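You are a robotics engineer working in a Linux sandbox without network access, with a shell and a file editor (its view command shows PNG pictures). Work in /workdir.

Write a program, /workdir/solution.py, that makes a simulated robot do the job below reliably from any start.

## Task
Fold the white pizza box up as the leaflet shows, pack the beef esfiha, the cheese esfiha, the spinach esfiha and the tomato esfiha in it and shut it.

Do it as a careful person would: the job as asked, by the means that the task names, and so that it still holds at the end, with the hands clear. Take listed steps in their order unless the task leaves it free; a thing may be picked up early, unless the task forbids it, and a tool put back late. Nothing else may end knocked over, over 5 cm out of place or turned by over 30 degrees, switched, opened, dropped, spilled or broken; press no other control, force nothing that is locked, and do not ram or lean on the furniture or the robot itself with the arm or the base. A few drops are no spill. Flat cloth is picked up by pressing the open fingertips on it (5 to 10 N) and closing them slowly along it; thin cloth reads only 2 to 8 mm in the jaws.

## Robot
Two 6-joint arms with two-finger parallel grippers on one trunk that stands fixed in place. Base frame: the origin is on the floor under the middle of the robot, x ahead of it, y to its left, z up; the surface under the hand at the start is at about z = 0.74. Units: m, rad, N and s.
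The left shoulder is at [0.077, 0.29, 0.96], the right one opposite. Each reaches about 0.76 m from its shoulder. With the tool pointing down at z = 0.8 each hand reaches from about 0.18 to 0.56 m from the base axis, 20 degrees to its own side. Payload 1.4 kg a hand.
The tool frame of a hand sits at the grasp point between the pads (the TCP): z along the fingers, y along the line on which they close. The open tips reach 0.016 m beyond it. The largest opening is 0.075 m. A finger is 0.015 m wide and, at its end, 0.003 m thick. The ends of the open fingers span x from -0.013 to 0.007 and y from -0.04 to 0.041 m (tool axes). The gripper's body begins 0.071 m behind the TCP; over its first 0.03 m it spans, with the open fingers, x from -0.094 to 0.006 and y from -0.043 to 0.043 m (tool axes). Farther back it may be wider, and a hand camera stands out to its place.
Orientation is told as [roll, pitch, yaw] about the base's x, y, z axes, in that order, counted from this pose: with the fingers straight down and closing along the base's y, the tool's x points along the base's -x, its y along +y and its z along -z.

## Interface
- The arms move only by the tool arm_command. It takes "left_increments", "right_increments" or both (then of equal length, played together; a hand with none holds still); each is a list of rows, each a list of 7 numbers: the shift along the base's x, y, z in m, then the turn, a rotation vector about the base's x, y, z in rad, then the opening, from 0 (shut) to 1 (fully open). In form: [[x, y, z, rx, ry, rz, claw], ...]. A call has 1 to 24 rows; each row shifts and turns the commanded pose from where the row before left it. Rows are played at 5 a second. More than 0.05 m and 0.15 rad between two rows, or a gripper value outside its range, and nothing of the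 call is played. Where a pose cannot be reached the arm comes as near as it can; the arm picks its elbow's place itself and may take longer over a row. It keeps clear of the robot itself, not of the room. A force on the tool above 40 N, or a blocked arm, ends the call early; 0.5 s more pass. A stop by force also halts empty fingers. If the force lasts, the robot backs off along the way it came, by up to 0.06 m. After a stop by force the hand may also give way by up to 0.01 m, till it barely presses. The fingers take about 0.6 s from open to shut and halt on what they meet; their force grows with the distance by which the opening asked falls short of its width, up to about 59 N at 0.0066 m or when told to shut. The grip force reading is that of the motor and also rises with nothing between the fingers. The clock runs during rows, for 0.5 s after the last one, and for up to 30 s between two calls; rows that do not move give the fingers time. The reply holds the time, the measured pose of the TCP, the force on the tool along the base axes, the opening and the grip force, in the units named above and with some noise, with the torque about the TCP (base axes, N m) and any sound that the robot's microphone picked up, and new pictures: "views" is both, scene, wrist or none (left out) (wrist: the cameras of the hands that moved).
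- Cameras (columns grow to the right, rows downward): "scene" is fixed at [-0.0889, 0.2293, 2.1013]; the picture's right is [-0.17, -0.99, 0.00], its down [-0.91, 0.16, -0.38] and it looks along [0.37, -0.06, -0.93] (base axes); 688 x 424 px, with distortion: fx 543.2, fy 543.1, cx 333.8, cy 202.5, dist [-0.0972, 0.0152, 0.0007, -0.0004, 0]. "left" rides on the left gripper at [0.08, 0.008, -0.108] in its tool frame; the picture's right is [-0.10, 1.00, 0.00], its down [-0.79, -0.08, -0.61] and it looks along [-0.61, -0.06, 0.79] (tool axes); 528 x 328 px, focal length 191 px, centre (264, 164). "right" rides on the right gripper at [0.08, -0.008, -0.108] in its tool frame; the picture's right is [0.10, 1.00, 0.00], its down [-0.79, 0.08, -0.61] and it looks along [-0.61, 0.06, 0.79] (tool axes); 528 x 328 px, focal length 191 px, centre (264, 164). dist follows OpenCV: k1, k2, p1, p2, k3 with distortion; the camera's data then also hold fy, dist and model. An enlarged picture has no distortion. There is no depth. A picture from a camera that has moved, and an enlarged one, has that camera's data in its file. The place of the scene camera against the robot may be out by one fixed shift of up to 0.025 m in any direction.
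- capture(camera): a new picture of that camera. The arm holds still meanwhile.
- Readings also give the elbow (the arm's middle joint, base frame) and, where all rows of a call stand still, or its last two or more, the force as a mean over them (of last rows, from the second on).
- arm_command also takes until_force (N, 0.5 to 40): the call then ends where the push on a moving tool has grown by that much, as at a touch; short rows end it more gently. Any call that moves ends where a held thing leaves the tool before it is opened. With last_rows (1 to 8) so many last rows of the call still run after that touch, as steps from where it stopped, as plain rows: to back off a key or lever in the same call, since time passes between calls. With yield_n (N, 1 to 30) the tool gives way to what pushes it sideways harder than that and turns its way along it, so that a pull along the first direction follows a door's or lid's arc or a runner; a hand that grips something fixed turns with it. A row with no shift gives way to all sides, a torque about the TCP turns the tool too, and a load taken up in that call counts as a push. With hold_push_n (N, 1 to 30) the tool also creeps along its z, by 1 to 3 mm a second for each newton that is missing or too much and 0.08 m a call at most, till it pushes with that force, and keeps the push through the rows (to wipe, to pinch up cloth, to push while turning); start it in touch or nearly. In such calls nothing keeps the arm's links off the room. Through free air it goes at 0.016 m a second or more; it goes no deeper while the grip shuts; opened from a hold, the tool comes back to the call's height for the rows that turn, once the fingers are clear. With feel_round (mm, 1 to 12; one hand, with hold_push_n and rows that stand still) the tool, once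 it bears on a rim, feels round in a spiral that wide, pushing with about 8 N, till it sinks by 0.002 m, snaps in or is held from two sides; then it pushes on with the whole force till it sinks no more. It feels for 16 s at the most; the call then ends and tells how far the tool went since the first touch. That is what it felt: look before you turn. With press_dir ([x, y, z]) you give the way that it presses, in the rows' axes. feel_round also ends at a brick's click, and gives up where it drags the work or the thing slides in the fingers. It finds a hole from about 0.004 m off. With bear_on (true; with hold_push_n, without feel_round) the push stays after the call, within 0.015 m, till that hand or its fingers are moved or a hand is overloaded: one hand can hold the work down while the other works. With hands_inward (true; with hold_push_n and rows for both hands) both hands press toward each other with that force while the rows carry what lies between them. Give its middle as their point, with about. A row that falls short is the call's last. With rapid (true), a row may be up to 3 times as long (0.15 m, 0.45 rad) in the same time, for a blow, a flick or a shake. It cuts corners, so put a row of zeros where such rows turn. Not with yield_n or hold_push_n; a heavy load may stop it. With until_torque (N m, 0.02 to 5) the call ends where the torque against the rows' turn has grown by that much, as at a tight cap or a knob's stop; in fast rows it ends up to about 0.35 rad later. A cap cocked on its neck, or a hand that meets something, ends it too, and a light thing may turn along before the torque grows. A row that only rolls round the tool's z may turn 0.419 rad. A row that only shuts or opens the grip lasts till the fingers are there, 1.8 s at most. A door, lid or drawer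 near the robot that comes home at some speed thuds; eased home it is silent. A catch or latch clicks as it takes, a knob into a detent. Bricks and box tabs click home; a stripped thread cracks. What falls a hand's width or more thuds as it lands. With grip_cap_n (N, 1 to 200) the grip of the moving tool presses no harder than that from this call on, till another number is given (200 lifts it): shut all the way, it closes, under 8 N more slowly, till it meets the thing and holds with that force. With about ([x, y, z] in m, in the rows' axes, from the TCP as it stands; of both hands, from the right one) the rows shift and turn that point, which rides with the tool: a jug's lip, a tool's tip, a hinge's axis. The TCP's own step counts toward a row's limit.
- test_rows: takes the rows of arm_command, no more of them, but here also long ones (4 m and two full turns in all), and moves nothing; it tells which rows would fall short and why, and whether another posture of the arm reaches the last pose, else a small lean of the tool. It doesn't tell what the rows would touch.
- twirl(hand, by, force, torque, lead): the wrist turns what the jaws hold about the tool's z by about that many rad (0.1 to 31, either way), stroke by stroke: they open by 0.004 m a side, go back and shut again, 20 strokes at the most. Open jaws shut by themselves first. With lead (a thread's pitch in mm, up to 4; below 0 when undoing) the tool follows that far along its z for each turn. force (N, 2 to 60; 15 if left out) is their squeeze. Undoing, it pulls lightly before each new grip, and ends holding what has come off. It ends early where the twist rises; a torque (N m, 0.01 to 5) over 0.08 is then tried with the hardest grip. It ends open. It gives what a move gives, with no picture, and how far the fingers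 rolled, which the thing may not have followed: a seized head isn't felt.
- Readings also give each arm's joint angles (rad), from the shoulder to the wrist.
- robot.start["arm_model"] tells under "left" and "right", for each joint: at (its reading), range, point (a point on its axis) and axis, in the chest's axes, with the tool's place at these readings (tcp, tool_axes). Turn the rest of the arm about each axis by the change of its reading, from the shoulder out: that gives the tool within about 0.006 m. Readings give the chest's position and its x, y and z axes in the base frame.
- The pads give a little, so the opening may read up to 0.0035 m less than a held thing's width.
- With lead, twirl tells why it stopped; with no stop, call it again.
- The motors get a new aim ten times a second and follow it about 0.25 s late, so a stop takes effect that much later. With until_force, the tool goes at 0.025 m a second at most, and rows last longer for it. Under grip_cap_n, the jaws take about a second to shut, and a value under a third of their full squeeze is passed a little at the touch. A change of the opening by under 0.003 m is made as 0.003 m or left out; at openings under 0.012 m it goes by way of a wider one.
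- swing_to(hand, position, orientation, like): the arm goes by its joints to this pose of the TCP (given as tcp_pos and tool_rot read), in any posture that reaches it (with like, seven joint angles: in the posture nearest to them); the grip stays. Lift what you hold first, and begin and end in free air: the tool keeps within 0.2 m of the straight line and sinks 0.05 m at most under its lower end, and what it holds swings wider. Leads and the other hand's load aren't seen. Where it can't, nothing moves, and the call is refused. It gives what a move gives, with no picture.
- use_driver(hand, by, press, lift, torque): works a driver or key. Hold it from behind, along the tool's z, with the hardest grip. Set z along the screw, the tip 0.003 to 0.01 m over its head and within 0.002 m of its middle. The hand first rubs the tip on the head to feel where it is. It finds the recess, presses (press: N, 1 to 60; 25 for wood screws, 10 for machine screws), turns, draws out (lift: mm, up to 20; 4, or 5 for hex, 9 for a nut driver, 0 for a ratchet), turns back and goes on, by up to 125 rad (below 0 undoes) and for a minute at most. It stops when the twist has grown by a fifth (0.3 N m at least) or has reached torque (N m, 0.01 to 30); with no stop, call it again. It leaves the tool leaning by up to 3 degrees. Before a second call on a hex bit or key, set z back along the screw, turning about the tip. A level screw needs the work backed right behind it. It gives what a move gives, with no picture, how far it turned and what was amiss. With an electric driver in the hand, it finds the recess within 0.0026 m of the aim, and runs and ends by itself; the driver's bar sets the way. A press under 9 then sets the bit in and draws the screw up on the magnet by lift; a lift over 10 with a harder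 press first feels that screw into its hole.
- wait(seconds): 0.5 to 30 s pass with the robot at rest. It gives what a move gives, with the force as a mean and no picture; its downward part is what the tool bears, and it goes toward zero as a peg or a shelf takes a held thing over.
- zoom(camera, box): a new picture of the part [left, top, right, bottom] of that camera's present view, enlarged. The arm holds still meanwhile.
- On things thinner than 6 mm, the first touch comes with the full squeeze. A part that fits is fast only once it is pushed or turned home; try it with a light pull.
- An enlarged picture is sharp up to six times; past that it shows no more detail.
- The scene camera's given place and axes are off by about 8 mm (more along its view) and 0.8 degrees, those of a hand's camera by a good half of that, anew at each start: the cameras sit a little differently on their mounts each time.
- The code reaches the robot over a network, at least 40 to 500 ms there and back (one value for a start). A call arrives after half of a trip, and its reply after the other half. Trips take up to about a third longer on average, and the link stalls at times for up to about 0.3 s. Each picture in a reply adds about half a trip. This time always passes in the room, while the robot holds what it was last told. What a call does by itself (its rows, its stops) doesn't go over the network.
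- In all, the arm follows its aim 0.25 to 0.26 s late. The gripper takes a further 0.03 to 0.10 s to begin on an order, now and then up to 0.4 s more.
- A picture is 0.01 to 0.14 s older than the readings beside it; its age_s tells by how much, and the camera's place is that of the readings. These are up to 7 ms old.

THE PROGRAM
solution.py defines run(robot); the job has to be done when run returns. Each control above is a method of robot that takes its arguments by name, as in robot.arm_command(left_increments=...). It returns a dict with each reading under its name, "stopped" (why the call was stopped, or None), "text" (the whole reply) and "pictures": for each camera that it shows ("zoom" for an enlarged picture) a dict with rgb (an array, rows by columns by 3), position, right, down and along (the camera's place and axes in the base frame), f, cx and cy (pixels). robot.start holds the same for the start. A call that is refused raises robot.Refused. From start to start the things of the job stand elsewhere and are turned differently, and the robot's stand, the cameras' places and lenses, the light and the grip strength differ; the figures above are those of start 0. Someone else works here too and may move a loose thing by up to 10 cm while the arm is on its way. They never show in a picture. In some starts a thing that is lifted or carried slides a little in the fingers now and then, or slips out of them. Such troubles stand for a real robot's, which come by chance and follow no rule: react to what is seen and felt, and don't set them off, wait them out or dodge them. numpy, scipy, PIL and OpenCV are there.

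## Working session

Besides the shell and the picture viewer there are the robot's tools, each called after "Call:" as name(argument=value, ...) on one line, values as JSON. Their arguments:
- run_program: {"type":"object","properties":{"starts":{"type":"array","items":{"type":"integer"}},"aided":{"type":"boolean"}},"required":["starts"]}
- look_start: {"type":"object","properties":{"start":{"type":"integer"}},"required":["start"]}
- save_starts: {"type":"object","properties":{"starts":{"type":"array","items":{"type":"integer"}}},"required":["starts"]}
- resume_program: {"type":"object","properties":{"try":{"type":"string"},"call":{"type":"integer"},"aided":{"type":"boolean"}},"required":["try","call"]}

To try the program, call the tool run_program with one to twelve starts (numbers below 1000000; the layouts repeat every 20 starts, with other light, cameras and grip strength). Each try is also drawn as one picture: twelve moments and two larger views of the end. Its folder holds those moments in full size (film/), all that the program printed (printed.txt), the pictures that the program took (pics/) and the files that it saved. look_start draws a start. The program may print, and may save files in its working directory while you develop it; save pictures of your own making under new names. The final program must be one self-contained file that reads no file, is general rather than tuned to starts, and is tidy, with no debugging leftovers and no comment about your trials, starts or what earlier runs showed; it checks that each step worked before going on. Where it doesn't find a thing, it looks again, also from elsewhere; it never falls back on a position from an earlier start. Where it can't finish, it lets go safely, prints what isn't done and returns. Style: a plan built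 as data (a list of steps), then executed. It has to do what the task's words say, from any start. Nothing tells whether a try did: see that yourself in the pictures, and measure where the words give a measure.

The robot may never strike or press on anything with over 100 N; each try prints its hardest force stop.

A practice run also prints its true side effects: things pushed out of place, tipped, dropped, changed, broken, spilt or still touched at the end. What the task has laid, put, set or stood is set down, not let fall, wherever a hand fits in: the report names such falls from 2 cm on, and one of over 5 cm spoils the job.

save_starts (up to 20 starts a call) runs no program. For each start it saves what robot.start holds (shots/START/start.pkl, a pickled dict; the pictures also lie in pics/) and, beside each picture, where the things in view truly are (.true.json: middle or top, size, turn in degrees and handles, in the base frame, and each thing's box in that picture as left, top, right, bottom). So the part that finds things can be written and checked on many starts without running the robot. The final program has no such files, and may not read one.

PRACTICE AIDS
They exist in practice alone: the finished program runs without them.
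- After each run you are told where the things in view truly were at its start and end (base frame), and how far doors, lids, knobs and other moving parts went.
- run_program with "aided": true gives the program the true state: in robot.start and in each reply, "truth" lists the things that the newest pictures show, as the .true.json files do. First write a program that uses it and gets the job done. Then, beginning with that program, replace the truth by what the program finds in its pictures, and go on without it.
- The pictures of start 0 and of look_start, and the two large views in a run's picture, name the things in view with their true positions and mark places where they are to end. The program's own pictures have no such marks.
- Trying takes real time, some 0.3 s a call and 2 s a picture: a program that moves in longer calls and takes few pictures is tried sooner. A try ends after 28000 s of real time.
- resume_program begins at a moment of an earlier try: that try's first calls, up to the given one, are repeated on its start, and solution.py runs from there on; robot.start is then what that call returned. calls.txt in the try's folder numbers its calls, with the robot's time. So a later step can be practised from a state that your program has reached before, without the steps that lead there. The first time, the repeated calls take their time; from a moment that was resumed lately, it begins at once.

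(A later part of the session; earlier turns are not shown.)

View /tmp/a.png

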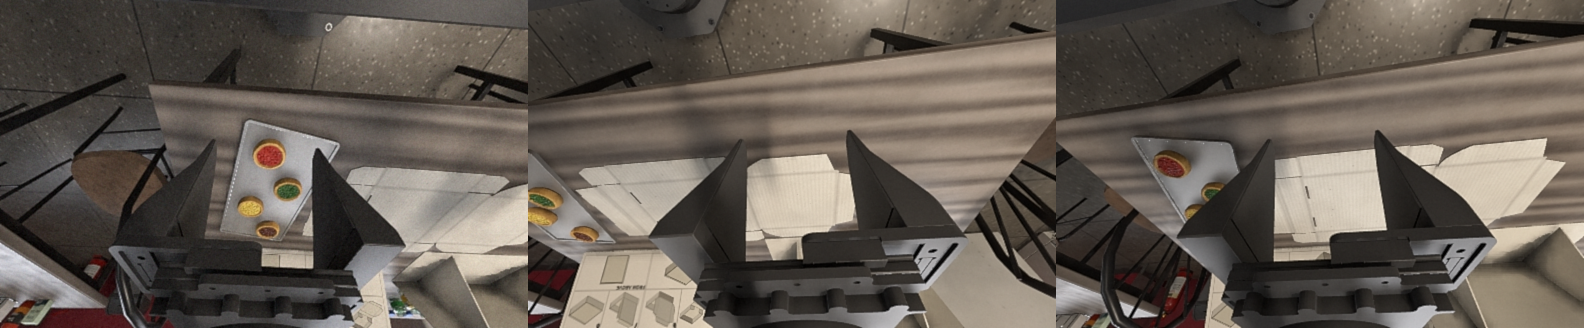

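```bash
cd /workdir/dev; wc -l kin.py model.py vis.py world.py space.py find.py rig.py eyes.py job.py steps.py devlib.py devrig.py; cat b.sh; cat steps.py eyes.py
```

```text
   136 kin.py
    53 model.py
   266 vis.py
   167 world.py
   109 space.py
    73 find.py
   176 rig.py
   133 eyes.py
   555 job.py
   111 steps.py
    33 devlib.py
    86 devrig.py
  1898 total
#!/bin/bash
cd /workdir/dev
cat kin.py model.py vis.py world.py space.py find.py rig.py eyes.py job.py steps.py devlib.py devrig.py "$@" | grep -vE '^from (devrig|kin|vis|model|job|devlib|world|rig|food|seq|space|find|eyes|steps) import' > ../solution.py
python3 -m py_compile ../solution.py
from job import *

# words: what the step is called. action, part: the method that does it. folds: the angles at which a try may leave them; the last is the aim.
# slack: how far short of the aim they may stay. home: where the box best stands for the step (x, y, yaw). Angles are in degrees.
Step = namedtuple('Step', 'words action part folds slack home')
WALLS, LID = (.37, .13, -3), (.365, .1, 0)
UPRIGHT = 0, 22, 45, 68, 110, 89
# Stages follow each other; the steps of one stage may go in any order.
PLAN = [
    [Step(f'raise the {words} side wall', 'raise_side', (name,), {name: UPRIGHT}, 6, WALLS) for words, name in (('far', 'sideF'), ('near', 'sideN'))],
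    [Step(f'fold in the {words} ear', 'fold_ear', (name,), {name: UPRIGHT}, 5, WALLS)
     for words, name in (('far front', 'fearF'), ('far back', 'bearF'), ('near front', 'fearN'), ('near back', 'bearN'))],
    [Step('roll the front wall over the ears', 'roll_front', (),
          dict(front=(0, 20, 43, 50, 52, 52, 52, 75, 90), top=(0, 0, 1, 20, 48, 52, 25, 60, 81), inner=(0, 0, 1, 4, 28, 57, 70, 60, 98)), 14, WALLS)],
    [Step(f'fold in the {words} wing', 'crease_wing', (name,), {name: UPRIGHT}, 11, LID) for words, name in (('far', 'wingF'), ('near', 'wingN'))],
    [Step('raise the back wall and the lid', 'raise_lid', (), dict(back=(0, 12, 25, 40), lid=(0, 0, 2, 9)), 15, LID)],
    [Step('fold in the flap', 'crease_flap', (), dict(flap=(0, 22, 45, 90, 68)), 12, LID)],
    [Step(f'pack the {name} esfiha', 'pack', (name,), {}, 0, LID) for name in FILLINGS],
    [Step('shut the lid', 'shut', (), dict(back=(45, 50, 60, 86, 86, 88), lid=(20, 35, 50, 78, 78, 93), flap=(68, 68, 68, 68, -7, 86)), 8, LID)],
]
EASY, MOST_TRIES = 1.7, 6


class Worker(Job):
    """Takes the steps of the plan: makes room for each, does it, and looks whether it is done."""

    def done(self, step, tries):
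        if step.action == 'pack':
            return self.in_box(*step.part) and (step.part[0] in self.set_down or tries > 2)
        return all(self.world.angles[name] > angles[-1] - step.slack - 3 * max(tries - 1, 0) for name, angles in step.folds.items())

    def cost(self, step, base):
        """How hard a step is with the box at this place."""
        here, self.world.base = self.world.base, base
        cost = next(getattr(self, step.action)(*step.part))
        self.world.base = here
        return cost

    def room(self, places):
        """How much room the card has at these places: to the stands, the robot, the table's edge and the tray."""
        card = card_cloud(np.eye(4), self.world.angles)[::17]
        pts = apply(places, card)
        x, high = pts[..., 0], card[:, 2] > .025
        room = [self.far - .008 - x.max(-1), x[..., high].min(-1, initial=1) - .18, np.minimum(x.mean(-1), places[..., 0, 3]) - self.near - .05]
        if self.tray is not None:
            room.append((np.abs(apply(inv(self.tray), pts[..., ~high, :])[..., :2]) - TRAY).max(-1).min(-1) - .015)
        return np.min(room, 0)

    def make_room(self, step, cost):
        """Slides the box to a place where a step is easier, if there is one."""
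        W = self.world
        g = grid(np.arange(.29, .54, .01), np.arange(.02, .3, .015), np.arange(-21, 22, 7))
        places = box_pose(g[:, 0], g[:, 1], g[:, 2] * DEG)
        g = (g - step.home) / (.03, .06, 12)
        odds = np.where(self.room(places) > 0, (g ** 2).sum(1), np.inf)
        best, least = (cost - .4, None), min(self.room(W.base), 0) - .003
        for _ in range(14):
            i = odds.argmin()
            if best[0] < EASY - .4 or odds[i] == np.inf:
                break
            odds += 3 * np.exp(-((g - g[i]) ** 2).sum(1) * 2)
            odds[i] = np.inf
            if self.room(W.base @ self.way_to(places[i])).min() > least:
                cost = self.cost(step, places[i])
                self.trace('place', None, None, (np.round(g[i] * (30, 60, 12) + vec(1000, 1000, 1) * step.home), round(cost, 1)))
                if cost < best[0]:
                    best = min(best, (cost + max(next(self.slide(places[i])) - 1.5, 0), places[i]), key=lambda place: place[0])
        if best[1] is not None:
            self.do(self.slide(best[1]))
            self.survey()

    def do(self, action):
        if next(action) > HOPELESS / 2:
            raise Trouble('the hands cannot get at it')
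        next(action, None)

    def attempt(self, step, cost):
        W = self.world
        before = {name: W.angles[name] for name in step.folds}
        try:
            if cost > EASY and self.standing():
                self.make_room(step, cost)
            self.do(getattr(self, step.action)(*step.part))
            W.doubt(**{name: (angles[-1], 7) for name, angles in step.folds.items()})
        except Trouble as trouble:
            print(f'While trying to {step.words}: {trouble}.')
            self.back_off()
            W.doubt(.01, 3, **{name: (None, 10) for name in step.folds})
        self.survey([before] + [dict(zip(step.folds, angles)) for angles in zip(*step.folds.values())])

    def prepare(self):
        self.find_blank()
        self.learn_arm('left')
        self.find_stands()
        self.learn_arm('right')
        self.find_tray()
        self.find_edge()

    def take(self, stage):
        tries = {step.words: 0 for step in stage}
        while todo := [step for step in stage if not self.done(step, tries[step.words])]:
            costs = []
            while len(costs) < len(todo) and min(costs, default=np.inf) > EASY:
                costs.append(self.cost(todo[len(costs)], self.world.base))
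            step = todo[np.round(costs, 1).argmin()]
            self.failures = tries[step.words]
            if self.failures == MOST_TRIES:
                raise Trouble(f'{MOST_TRIES} tries to {step.words} have failed')
            self.attempt(step, min(costs) + 2 * (self.failures == 3))
            tries[step.words] += 1
            self.failures = 0
from rig import *


class Eyes(Rig):
    """Finds things with the hands' cameras."""

    def look_from(self, h, at, distance, yaw):
        """A view with the fingers pointing at a place from this far, as nearly from above as the arm can."""
        heading, g = self.heading(h, at), grid((-25, 0, 25), (0, 8, 16, 24, 32, 40), (-40, 0, 40), (1, .8, 1.25))
        T = placed(down(yaw + g[:, 0], g[:, 1], heading + g[:, 2]), np.outer(distance * g[:, 3], (-.12, 0, 1)), at)
        S = self.stance(h, T, WIDE)
        cost = ((g - (0, 0, 0, 1)) ** 2 / vec(60, 30, 90, .4) ** 2).sum(1) + squeeze(S.own, .02) + squeeze(S.gap_to_things(self.cloud(), tips=-1, most=.02), .02)
        targets = {other(h): (PARK[other(h)], None), h: (T[cost.argmin()], WIDE)}
        try:
            self.travel(**targets)
        except Trouble:
            self.back_off()
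            self.travel(**targets)
        return self.picture(h)

    def locate(self, view, places, guesses=()):
        """Fits the box where it is believed to be, failing that at other places, then with other guesses at its folds."""
        W = self.world
        best = W.fit([view], 2)
        if best.share < .72:
            _, pts, along, free = rim_points(W.base, W.angles, view.prior[:3, 3])
            view.T, before = view.prior, W.P.copy()
            starts = best_places(view, places, apply(inv(W.base), pts), along @ W.base[:3, :3], free, .016, 5)
            W.doubt(.015, 4)
            elsewhere = max((W.fit([view], 1, T) for T in starts), key=lambda fit: fit.score)
            if elsewhere.score > best.score + 6:
                best = elsewhere
            else:
                W.P = before
        for guess in guesses:
            fit = W.fit([view], 0, best.base, {**best.angles, **guess})
            if fit.score > best.score + 2:
                best = fit
        self.trace('locate', None, None, (round(best.share, 2), round(best.score)))
        if best.share > .5 and best.score > 10:
            W.accept(best)
            return True
        return False

    def nearby(self):
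        """Poses to which someone may have moved the box."""
        shifts = grid(*[np.arange(-.12, .121, .012)] * 2, np.arange(-32, 33, 4))
        return self.world.base @ pose(spin(UP, shifts[:, 2]), shifts * (1, 1, 0))

    def find_blank(self):
        W = self.world
        places = box_pose(*grid(np.arange(.15, .7, .015), np.arange(-.15, .45, .015), np.radians(np.arange(-48, 49, 4))).T)
        W.doubt(.05, 10)
        found = any(self.locate(W.view(h, self.last['pictures'][h]), places) for h in HANDS)
        for y, tilt in ((.3, 0), (.15, 25), (.35, 25)):
            if not found:
                self.travel(right=(PARK['right'], WIDE), left=(pose(down(0, tilt), (.3, y, 1.02)), WIDE))
                found = self.locate(self.picture('left'), places)
        if not found:
            raise Trouble('no pizza box is to be seen')
        self.far = card_cloud(W.base, W.angles)[:, 0].max() + .02

    def learn_arm(self, h):
        """Looks at the flat blank in several postures, and at the fingertips, to learn where the hand truly is."""
        W, side = self.world, np.sign(self.world.chain[h].points[0][1])
        for v, distance, roll in ((.07, .15, 0), (0, .09, 65), (.04, .04, 20), (0, .1, -60), (.09, .1, -20)):
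            at = apply(W.base, vec(0, v * side, 0))
            self.locate(self.look_from(h, at, distance, self.heading(h, at) + roll * side), self.nearby())
            if distance < .05:
                W.see_tips(h, self.call('zoom', camera=h, box=[170, 110, 358, 227])['pictures']['zoom'])

    def find_stands(self):
        W, views = self.world, []
        for v, yaw in ((.12, -80), (.05, 80), (.25, -70), (.15, 0)):
            views.append(self.look_from('left', apply(W.base, vec(0, v, 0)), .2, yaw))
            self.locate(views[-1], self.nearby())
            if len(views) > 1 and (far := foot_of_stands(views, card_cloud(W.base, W.angles))):
                self.far = far
                return
        raise Trouble('the free part of the table is not to be made out')

    def find_edge(self):
        """Looks ahead from close to the robot for the table's near edge."""
        W, views = self.world, []
        for h, y in (('right', -.14), ('left', .44), ('left', .14)):
            self.travel(**{other(h): (PARK[other(h)], None), h: (pose(down(), (.245, y, .9)), WIDE)})
            views.append(self.picture(h))
        self.near = table_edge(views, np.r_[card_cloud(W.base, W.angles), self.others()], self.far)
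        self.trace('table', None, None, (self.near, self.far))

    def food_in(self, view):
        found = find_food(view, self.far)
        self.food.update(found)
        return found

    def look_for_food(self, *names):
        """Looks at these esfihas where they were last seen, and then all over the table and into the box."""
        W, missing = self.world, set(names)
        last = [self.food[name] for name in names if name in self.food]
        looks = [('right', np.mean(last, 0), .2 if len(names) > 1 else .13, 80)] if last else []
        looks += [('right', vec(self.far - .2, y, TABLE), .22, yaw) for y, yaw in ((-.2, 80), (-.08, 80), (-.28, 60), (-.15, 0))] + [('left', W.base[:3, 3], .2, 0)]
        for h, at, distance, yaw in looks:
            view = self.look_from(h, at, distance, yaw)
            missing -= set(self.food_in(view))
            if not missing:
                return view
        raise Trouble('no ' + ' or '.join(sorted(missing)) + ' esfiha is to be seen')

    def find_tray(self):
        for _ in range(2):
            view = self.look_for_food(*FILLINGS)
        self.tray = find_tray(view, np.array(list(self.food.values())))
        self.trace('food', None, None, None)

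    def survey(self, guesses=()):
        """Sees from above where the box stands and how it is folded."""
        W = self.world
        W.doubt(.004, 1.2)
        for h, distance, yaw in (('left', .2, 0), ('left', .17, -60), ('right', .17, 60), ('left', .24, 50)):
            view = self.look_from(h, card_cloud(W.base, W.angles).mean(0) * (1, 1, 0) + UP * TABLE, distance, yaw)
            if self.locate(view, self.nearby(), guesses):
                return self.food_in(view)
        raise Trouble('the box is not to be seen')

    def see(self, h):
        """Checks from close by that the box is where it was, and sets the hand right against it."""
        W = self.world
        W.doubt(.001, .2)
        fit = W.fit([self.picture(h)], 1)
        self.trace('see', None, None, (round(fit.share, 2), round(fit.score)))
        if fit.share < .4:
            raise Trouble('the box is not where it was')
        W.accept(fit)
```

```bash
cd /workdir/dev; cat model.py vis.py
```

```text
from kin import *

TABLE = 0.74
CARD = 0.003


def _panels():
    """The die-cut in mm: name -> (parent, hinge point, hinge axis, outline). u across, v toward the lid."""
    def both(half):
        return half + [(-u, v) for u, v in half[::-1]]
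    P = {
        'base': (None, (0, 0), (1, 0), both([(91.5, -96.6), (91.5, 96.6)])),
        'front': ('base', (0, -96.6), (-1, 0), both([(91.6, -144.5), (91.6, -96.6)])),
        'top': ('front', (0, -144.5), (-1, 0), both([(88.5, -151.4), (88.5, -144.5)])),
        'inner': ('top', (0, -151.4), (-1, 0), both([(33, -197), (35, -200), (65.5, -200), (67.5, -197), (85.8, -197), (88.5, -151.4)])),
        'back': ('base', (0, 96.6), (1, 0), both([(90.4, 96.6), (90.4, 144.7)])),
        'lid': ('back', (0, 144.7), (1, 0), both([(87, 144.7), (87, 327.5)])),
        'flap': ('lid', (0, 327.5), (1, 0), both([(82, 327.5), (70.6, 366.7)])),
    }
    for s, tag in ((-1, 'N'), (1, 'F')):
        def side(pts):
            return [(s * u, v) for u, v in pts][::s]
        P['side' + tag] = ('base', (s * 91.5, 0), (0, -s), side([(91.5, -93.3), (139.2, -93.3), (139.2, 93.3), (91.5, 93.3)]))
        P['fear' + tag] = ('side' + tag, (s * 116, -93.2), (-1, 0), side([(94.3, -152.8), (127, -152.8), (137.3, -133), (137.3, -93.2), (94.3, -93.2)]))
        P['bear' + tag] = ('side' + tag, (s * 116, 93.2), (1, 0), side([(94.3, 93.2), (137.3, 93.2), (137.3, 128.4), (127.2, 148.4), (94.3, 148.4)]))
        P['wing' + tag] = ('lid', (s * 87, 236), (0, -s), side([(87, 150.8), (94.5, 152.2), (103, 157.8), (110.7, 166.9), (119, 179.3), (126.6, 194), (126.6, 304.5), (87, 320)]))
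    return {k: (p, vec(*h, 0) / 1000, vec(*a, 0), np.array(o, float) / 1000) for k, (p, h, a, o) in P.items()}


PANELS = _panels()
FOLDS = [k for k in PANELS if k != 'base']


def panel_poses(base, angles):
    """Pose of each panel's middle plane (flat coordinates -> world); angles in degrees."""
    out = {'base': base}
    for name in FOLDS:
        parent, point, axis, _ = PANELS[name]
        out[name] = out[parent] @ turn_about(point, axis, np.radians(angles.get(name, 0)))
    return out


def box_pose(x, y, yaw):
    return pose(spin(UP, np.degrees(yaw)), np.stack([x, y, 0 * x + TABLE + CARD / 2], -1))


def hand_shapes(opening):
    """Convex parts of a hand, in tool coordinates."""
    cuts = [grid((-.006, .007), (0, .002), (.016,)), grid((-.036, .007), (0, .008), (-.014,)),
            np.r_[grid((-.075, .008), (0,), (-.05,)), grid((-.075, -.004), (.035,), (-.055,))], grid((-.094, .008), (0, .035), (-.068,))]
    fingers = [(np.r_[a, b] + [0, opening / 2, 0]) * [1, s, 1] for a, b in zip(cuts, cuts[1:]) for s in (-1, 1)]
    return fingers + [grid((-.094, .008), (-.052, .052), (-.062, -.085)), grid((-.09, -.012), (-.033, .033), (-.085, -.18)),
                      grid((-.02, .08), (-.012, .012), (-.125, -.135)), grid((.065, .11), (-.022, .022), (-.095, -.14))]
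from model import *


class View:
    """A picture with its camera; T is the present belief of the camera's pose."""

    def __init__(self, pic, T=None, hidden=None):
        u, _, vt = np.linalg.svd(np.c_[pic['right'], pic['down'], pic['along']])
        self.given = pose(u @ vt, pic['position'])
        self.T = self.given.copy() if T is None else T
        self.f, self.c = float(pic['f']), vec(pic['cx'] - .5, pic['cy'] - .5)
        self.rgb = np.ascontiguousarray(pic['rgb'])
        self.size = vec(*self.rgb.shape[1::-1])
        if pic.get('dist') is not None:
            K = np.array([[self.f, 0, self.c[0]], [0, pic.get('fy', self.f), self.c[1]], [0, 0, 1]])
            flat = np.array([[self.f, 0, self.c[0]], [0, self.f, self.c[1]], [0, 0, 1]])
            self.rgb = cv2.undistort(self.rgb, K, np.asarray(pic['dist'], float), None, flat)
        self.gray = cv2.GaussianBlur(self.rgb.astype('f4').mean(2), (0, 0), .7) + 25
        self.hidden = np.zeros(self.gray.shape, bool) if hidden is None else hidden
        self._near = None

    def project(self, pts):
        q = apply(inv(self.T), pts)
        return q[..., :2] / np.maximum(q[..., 2:], 1e-3) * self.f + self.c, q[..., 2]

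    def rays(self, px):
        d = (np.asarray(px, float) - self.c) / self.f
        return np.concatenate([d, np.ones(d.shape[:-1] + (1,))], -1) @ self.T[:3, :3].T

    def on_level(self, px, z):
        d = self.rays(px)
        return self.T[:3, 3] + d * ((z - self.T[2, 3]) / d[..., 2:])

    def sees(self, px, depth, rim=3):
        ok = (depth > .02) & (px >= rim).all(-1) & (px < self.size - 1 - rim).all(-1)
        i = np.clip(px, 0, self.size - 1).astype(int)
        return ok & ~self.hidden[i[..., 1], i[..., 0]]

    def from_above(self, xs, ys, z):
        """The picture laid out on a level, a row for each x and a column for each y, and where it shows anything."""
        px, depth = self.project(grid(xs, ys, [z]).reshape(len(xs), -1, 3))
        return cv2.remap(self.rgb.astype('f4'), px.astype('f4'), None, cv2.INTER_LINEAR), self.sees(px, depth)

    def nearness(self):
        """Distance to the nearest edge, for 16 directions of the way from bright to dark."""
        if self._near is None:
            g = np.log(cv2.GaussianBlur(self.gray, (0, 0), .8))
            gx, gy = cv2.Sobel(g, cv2.CV_32F, 1, 0) / 8, cv2.Sobel(g, cv2.CV_32F, 0, 1) / 8
            edge = (cv2.Canny(np.int16(gx * 4000), np.int16(gy * 4000), 50, 110, L2gradient=True) > 0) & ~self.hidden
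            way = np.arctan2(-gy, -gx)
            self._near = np.array([cv2.distanceTransform(np.uint8(~(edge & (np.cos(way - a) > .92))), cv2.DIST_L2, 3)
                                   for a in np.arange(16) * np.pi / 8])
        return self._near


def _rim_points(step=.006):
    """Points along the panels' edges: panel, place, outward direction, and the panel beyond where the edge is a crease."""
    rows = []
    loops = [(k, p[3], 1) for k, p in PANELS.items()]
    loops += [('base', vec((a, -92), (b, -92), (b, -87.7), (a, -87.7)) / 1000, -1) for a, b in ((32, 68.2), (-68.2, -32))]
    for name, o, sign in loops:
        nxt = np.roll(o, -1, 0)
        sign *= np.sign((o[:, 0] * nxt[:, 1] - o[:, 1] * nxt[:, 0]).sum())
        kin = [k for k, p in PANELS.items() if p[0] == name or k == PANELS[name][0]]
        for a, b in zip(o, nxt):
            length = np.linalg.norm(b - a)
            n = max(1, int(round(length / step)))
            out = sign * vec((b - a)[1], -(b - a)[0]) / length
            for t in (np.arange(n) + .5) / n if length > .004 else []:
                p = a + t * (b - a)
                beyond = [k for k in kin if inside(PANELS[k][3], p[None] + out * .0008)[0]] + [name]
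                rows.append((name, [*p, 0], [*out, 0], beyond[0]))
    return map(np.array, zip(*rows))


def inside(outline, pts):
    a, b = outline, np.roll(outline, -1, 0)
    x, y = pts[:, :1], pts[:, 1:2]
    cross = (a[:, 1] > y) != (b[:, 1] > y)
    at = a[:, 0] + (y - a[:, 1]) * (b[:, 0] - a[:, 0]) / (b[:, 1] - a[:, 1] + 1e-12)
    return (cross & (x < at)).sum(1) % 2 == 1


RIM_PANEL, RIM_POINT, RIM_OUT, RIM_BEYOND = _rim_points()
RIM_CUT = RIM_PANEL == RIM_BEYOND


def lineage(name):
    return [] if name == 'base' else [name] + lineage(PANELS[name][0])


RIM_MOVED_BY = np.array([[k in lineage(n) for k in FOLDS] for n in RIM_PANEL])


def card_along(poses, eye, pts):
    """For the ray from the eye through each point: where (1 = at the point) it meets each panel, or inf."""
    out = np.full((len(pts), len(poses)), np.inf)
    for j, (name, T) in enumerate(poses.items()):
        e, q = apply(inv(T), eye), apply(inv(T), pts)
        t = e[2] / (e[2] - q[:, 2] + 1e-12)
        hit = (t > 0) & inside(PANELS[name][3], e[:2] + t[:, None] * (q[:, :2] - e[:2]))
        out[hit, j] = t[hit]
    return out


def rim_points(base, angles, eye):
    """The card's cut edges and outer creases that can be seen from a place: which, where, their direction, and whether nothing lies behind."""
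    poses = panel_poses(base, angles)
    P, out, up, next_up = np.zeros((4,) + RIM_POINT.shape)
    own = np.zeros((len(P), len(poses)), bool)
    for j, (name, T) in enumerate(poses.items()):
        m = RIM_PANEL == name
        P[m], out[m], up[m], next_up[RIM_BEYOND == name] = apply(T, RIM_POINT[m]), RIM_OUT[m] @ T[:3, :3].T, T[:3, 2], T[:3, 2]
        own[:, j] = m | (RIM_BEYOND == name)
    ray = P - eye
    i = np.flatnonzero(RIM_CUT | (dot(up, next_up) < .8) & (dot(ray, up) > np.maximum(dot(ray, next_up), 0)))
    ray, out, up, own = ray[i], out[i], up[i], own[i]
    dist = np.linalg.norm(ray, axis=1)
    along = np.cross(up, out) * np.sign(dot(ray, up))[:, None]
    across = np.cross(along, ray)
    across /= np.linalg.norm(across, axis=1)[:, None]
    P = P[i] - up * (CARD / 2 * np.sign(dot(ray, up)))[:, None] + out * .001 * ~RIM_CUT[i, None]
    keep = ~((card_along(poses, eye, P - across * .0005) < 1 - .002 / dist[:, None]) & ~own).any(1)
    gap = (np.where(own, np.inf, card_along(poses, eye, P + across * np.maximum(dist / 64, .004)[:, None])).min(1) - 1) * dist
    keep &= gap > .006
    return [a[keep] for a in (i, P, along, np.isinf(gap) & RIM_CUT[i])]


def rim_in_view(view, base, angles):
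    """The card's edges as this view should show them, with how they move with the camera, the box and its folds."""
    poses, eye = panel_poses(base, angles), view.T[:3, 3]
    rim = rim_points(base, angles, eye)
    px, depth = view.project(rim[1])
    i, P, along, free, px, depth = (a[view.sees(px, depth)] for a in rim + [px, depth])
    R = view.T[:3, :3]
    lens = (R.T[None, :2] - ((px - view.c) / view.f)[:, :, None] * R[:, 2]) * (view.f / depth)[:, None, None]
    along = np.einsum('nij,nj->ni', lens, along)
    normal = along[:, ::-1] * [1, -1] / np.linalg.norm(along, axis=1)[:, None]
    I = np.eye(3)
    moves = [np.broadcast_to(-a, P.shape) for a in I] + [np.cross(P - eye, a) for a in I]
    moves += [np.broadcast_to(a, P.shape) for a in I] + [np.cross(a, P - base[:3, 3]) for a in I]
    for j, name in enumerate(FOLDS):
        T, (_, point, axis, _) = poses[name], PANELS[name]
        moves.append(np.cross(T[:3, :3] @ axis, P - apply(T, point)) * RIM_MOVED_BY[i, j:j + 1])
    return dict(px=px, normal=normal, free=free, panel=RIM_PANEL[i], weight=np.where(RIM_CUT[i], 1, .5), J=lens @ np.stack(moves, -1))


def edge_offsets(view, rim, reach):
    """How far along its normal each rim point finds an edge, and how clear that edge is."""
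    s = np.arange(-np.ceil(reach) - 2, np.ceil(reach) + 2.1, .5)
    n = rim['normal']
    at = rim['px'][:, None, None] + s[:, None, None] * n[:, None, None] + vec(-1.5, 0, 1.5)[:, None] * (n[:, ::-1] * [1, -1])[:, None, None]
    at = at.reshape(len(n), -1, 2).astype('f4')
    line = cv2.remap(view.gray, at, None, cv2.INTER_LINEAR, borderMode=cv2.BORDER_REPLICATE).reshape(len(n), -1, 3).mean(2)
    blind = cv2.remap(np.uint8(view.hidden), at, None, cv2.INTER_NEAREST).reshape(len(n), -1, 3).any(2)
    drop, s = (line[:, :-4] - line[:, 4:]) / line.mean(1, keepdims=True), s[2:-2]
    drop = np.where(rim['free'][:, None], np.maximum(drop, -.4 * drop), np.abs(drop)) * ~blind[:, 2:-2]
    peak = np.zeros_like(drop, bool)
    peak[:, 1:-1] = (drop[:, 1:-1] >= drop[:, :-2]) & (drop[:, 1:-1] > drop[:, 2:])
    best = np.clip((np.sqrt(drop) * peak * np.exp(-(s / reach) ** 2)).argmax(1), 1, len(s) - 2)
    a, b, c = (drop[np.arange(len(n)), best + k] for k in (-1, 0, 1))
    clear = np.clip((b - .02) / .08, 0, 1) * peak[np.arange(len(n)), best]
    return s[best] + .25 * np.clip((a - c) / (a - 2 * b + c - 1e-9), -1, 1), clear


def best_places(view, places, pts, alongs, free, blur, count):
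    """The poses, out of many, at which an outline lies best on the view's edges; no two of them alike."""
    pick = np.linspace(0, len(pts) - 1, 90).astype(int)
    gains = []
    for part in np.array_split(places, len(places) // 4000 + 1):
        px, depth = view.project(apply(part, pts[pick]))
        along = view.project(apply(part, pts[pick] + alongs[pick] * .002))[0] - px
        way = np.round(np.arctan2(-along[..., 0], along[..., 1]) * 8 / np.pi).astype(int) % 16
        x, y = np.moveaxis(np.clip(px, 0, view.size - 1).astype(int), -1, 0)
        near = np.minimum(view.nearness()[way, y, x], np.where(free[pick], np.inf, view.nearness()[way - 8, y, x]))
        gains.append(((.7 - np.minimum(near * depth / view.f / blur, 1)) * view.sees(px, depth)).sum(1))
    gain, best = np.concatenate(gains), []
    for _ in range(count):
        best.append(places[gain.argmax()])
        gain[np.abs((places - best[-1])[:, :2, [0, 3]] / (10, 1)).max((1, 2)) < 1.5 * blur] = -np.inf
    return best


def nudged(T, d):
    return pose(rot(d[3:6]) @ T[:3, :3], T[:3, 3] + d[:3])


class Fit:
    """Fits the cameras' poses, the box's pose and its folds to the edges in some views.
    spread: a square root of the prior covariance; 6 rows a view, 6 for the box, one a fold."""

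    def __init__(self, views, base, angles, spread):
        self.views = views
        self.base0, self.angles0 = base, vec(*[angles.get(k, 0) for k in FOLDS])
        u, s, vt = np.linalg.svd(spread, full_matrices=False)
        self.S, self.basis = (u * s)[:, s > 1e-5], vt[s > 1e-5]
        self.set(np.zeros(self.S.shape[1]))

    def set(self, z):
        self.z, d, n = z, self.S @ z, 6 * len(self.views)
        for i, v in enumerate(self.views):
            v.T = nudged(v.prior, d[6 * i:])
        self.base = nudged(self.base0, d[n:])
        self.angles = dict(zip(FOLDS, self.angles0 + np.degrees(d[n + 6:])))

    def rims(self):
        out, n = [], 6 * len(self.views)
        for i, v in enumerate(self.views):
            rim = rim_in_view(v, self.base, self.angles)
            rim['J'] = rim['J'] @ np.r_[self.S[6 * i:6 * i + 6], self.S[n:]]
            if len(rim['px']):
                out.append((v, rim))
        return out

    def refine(self, reaches=(8, 6, 4, 3, 2.5, 2, 2)):
        for reach in reaches:
            rows, self.found = [], []
            for v, rim in self.rims():
                off, clear = edge_offsets(v, rim, reach)
                rows.append((np.einsum('ni,nij->nj', rim['normal'], rim['J']), off, clear, rim['weight']))
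                self.found.append((v, rim, off, clear))
            if not rows:
                self.score = self.share = 0
                self.cov = np.eye(len(self.z))
                return self
            J, off, clear, weight = (np.concatenate(x) for x in zip(*rows))
            step = np.zeros(len(self.z))
            for scale in (1, .6, .35, .3):
                w = weight * clear / (1 + ((off - J @ step) / (scale * reach)) ** 2) ** 2 / max(1, reach / 2) ** 2
                H = J.T @ (J * w[:, None]) + np.eye(len(step))
                step = np.linalg.solve(H, J.T @ (w * off) - self.z)
            self.set(self.z + step)
        hit = clear * np.exp(-(off - J @ step) ** 2 / 1.5)
        self.share, self.cov = hit @ weight / weight.sum(), np.linalg.inv(H)
        self.score = (hit - .35) @ weight - .5 * self.z @ self.z
        return self

    def search(self, tries=4, seed=0):
        """Random search over the whole spread, then refinement of the best guesses."""
        rng, best = np.random.default_rng(seed), None
        for attempt in range(tries + 1):
            self.set(np.zeros(len(self.z)))
            if attempt:
                zs = rng.normal(size=(1500, len(self.z)))
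                for blur in (14, 10, 7, 5, 4, 3):
                    cost = (zs ** 2).sum(1) / 400
                    rims = self.rims()
                    for v, rim in rims:
                        pick = rng.permutation(len(rim['px']))[:120]
                        at = rim['px'][pick] + np.einsum('nij,sj->sni', rim['J'][pick], zs - self.z, optimize=True)
                        way = np.round(np.arctan2(*rim['normal'][pick].T[::-1]) * 8 / np.pi).astype(int) % 16
                        x, y = np.clip(at, 0, v.size - 1).astype(int).transpose(2, 0, 1)
                        d = v.nearness()[way, y, x]
                        d = np.where(rim['free'][pick], d, np.minimum(d, v.nearness()[(way + 8) % 16, y, x]))
                        miss = np.where(v.sees(at, np.ones(x.shape), 0), np.minimum(d / blur, 1), .75)
                        cost += miss.mean(1) * len(rim['px']) / sum(len(r['px']) for _, r in rims)
                    top = zs[np.argsort(cost)[:40]]
                    self.set(top[:5].mean(0))
                    zs = top[rng.integers(0, 40, 1500) * rng.integers(0, 40, 1500) // 40]
                    zs = zs + rng.normal(size=(1500, 40)) @ (top - top.mean(0)) * .09 + .03 * rng.normal(size=zs.shape)
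                self.set(top[0])
            self.refine()
            if best is None or self.score > best[0]:
                best = self.score, self.z
        self.set(best[1])
        return self.refine((2,))
```

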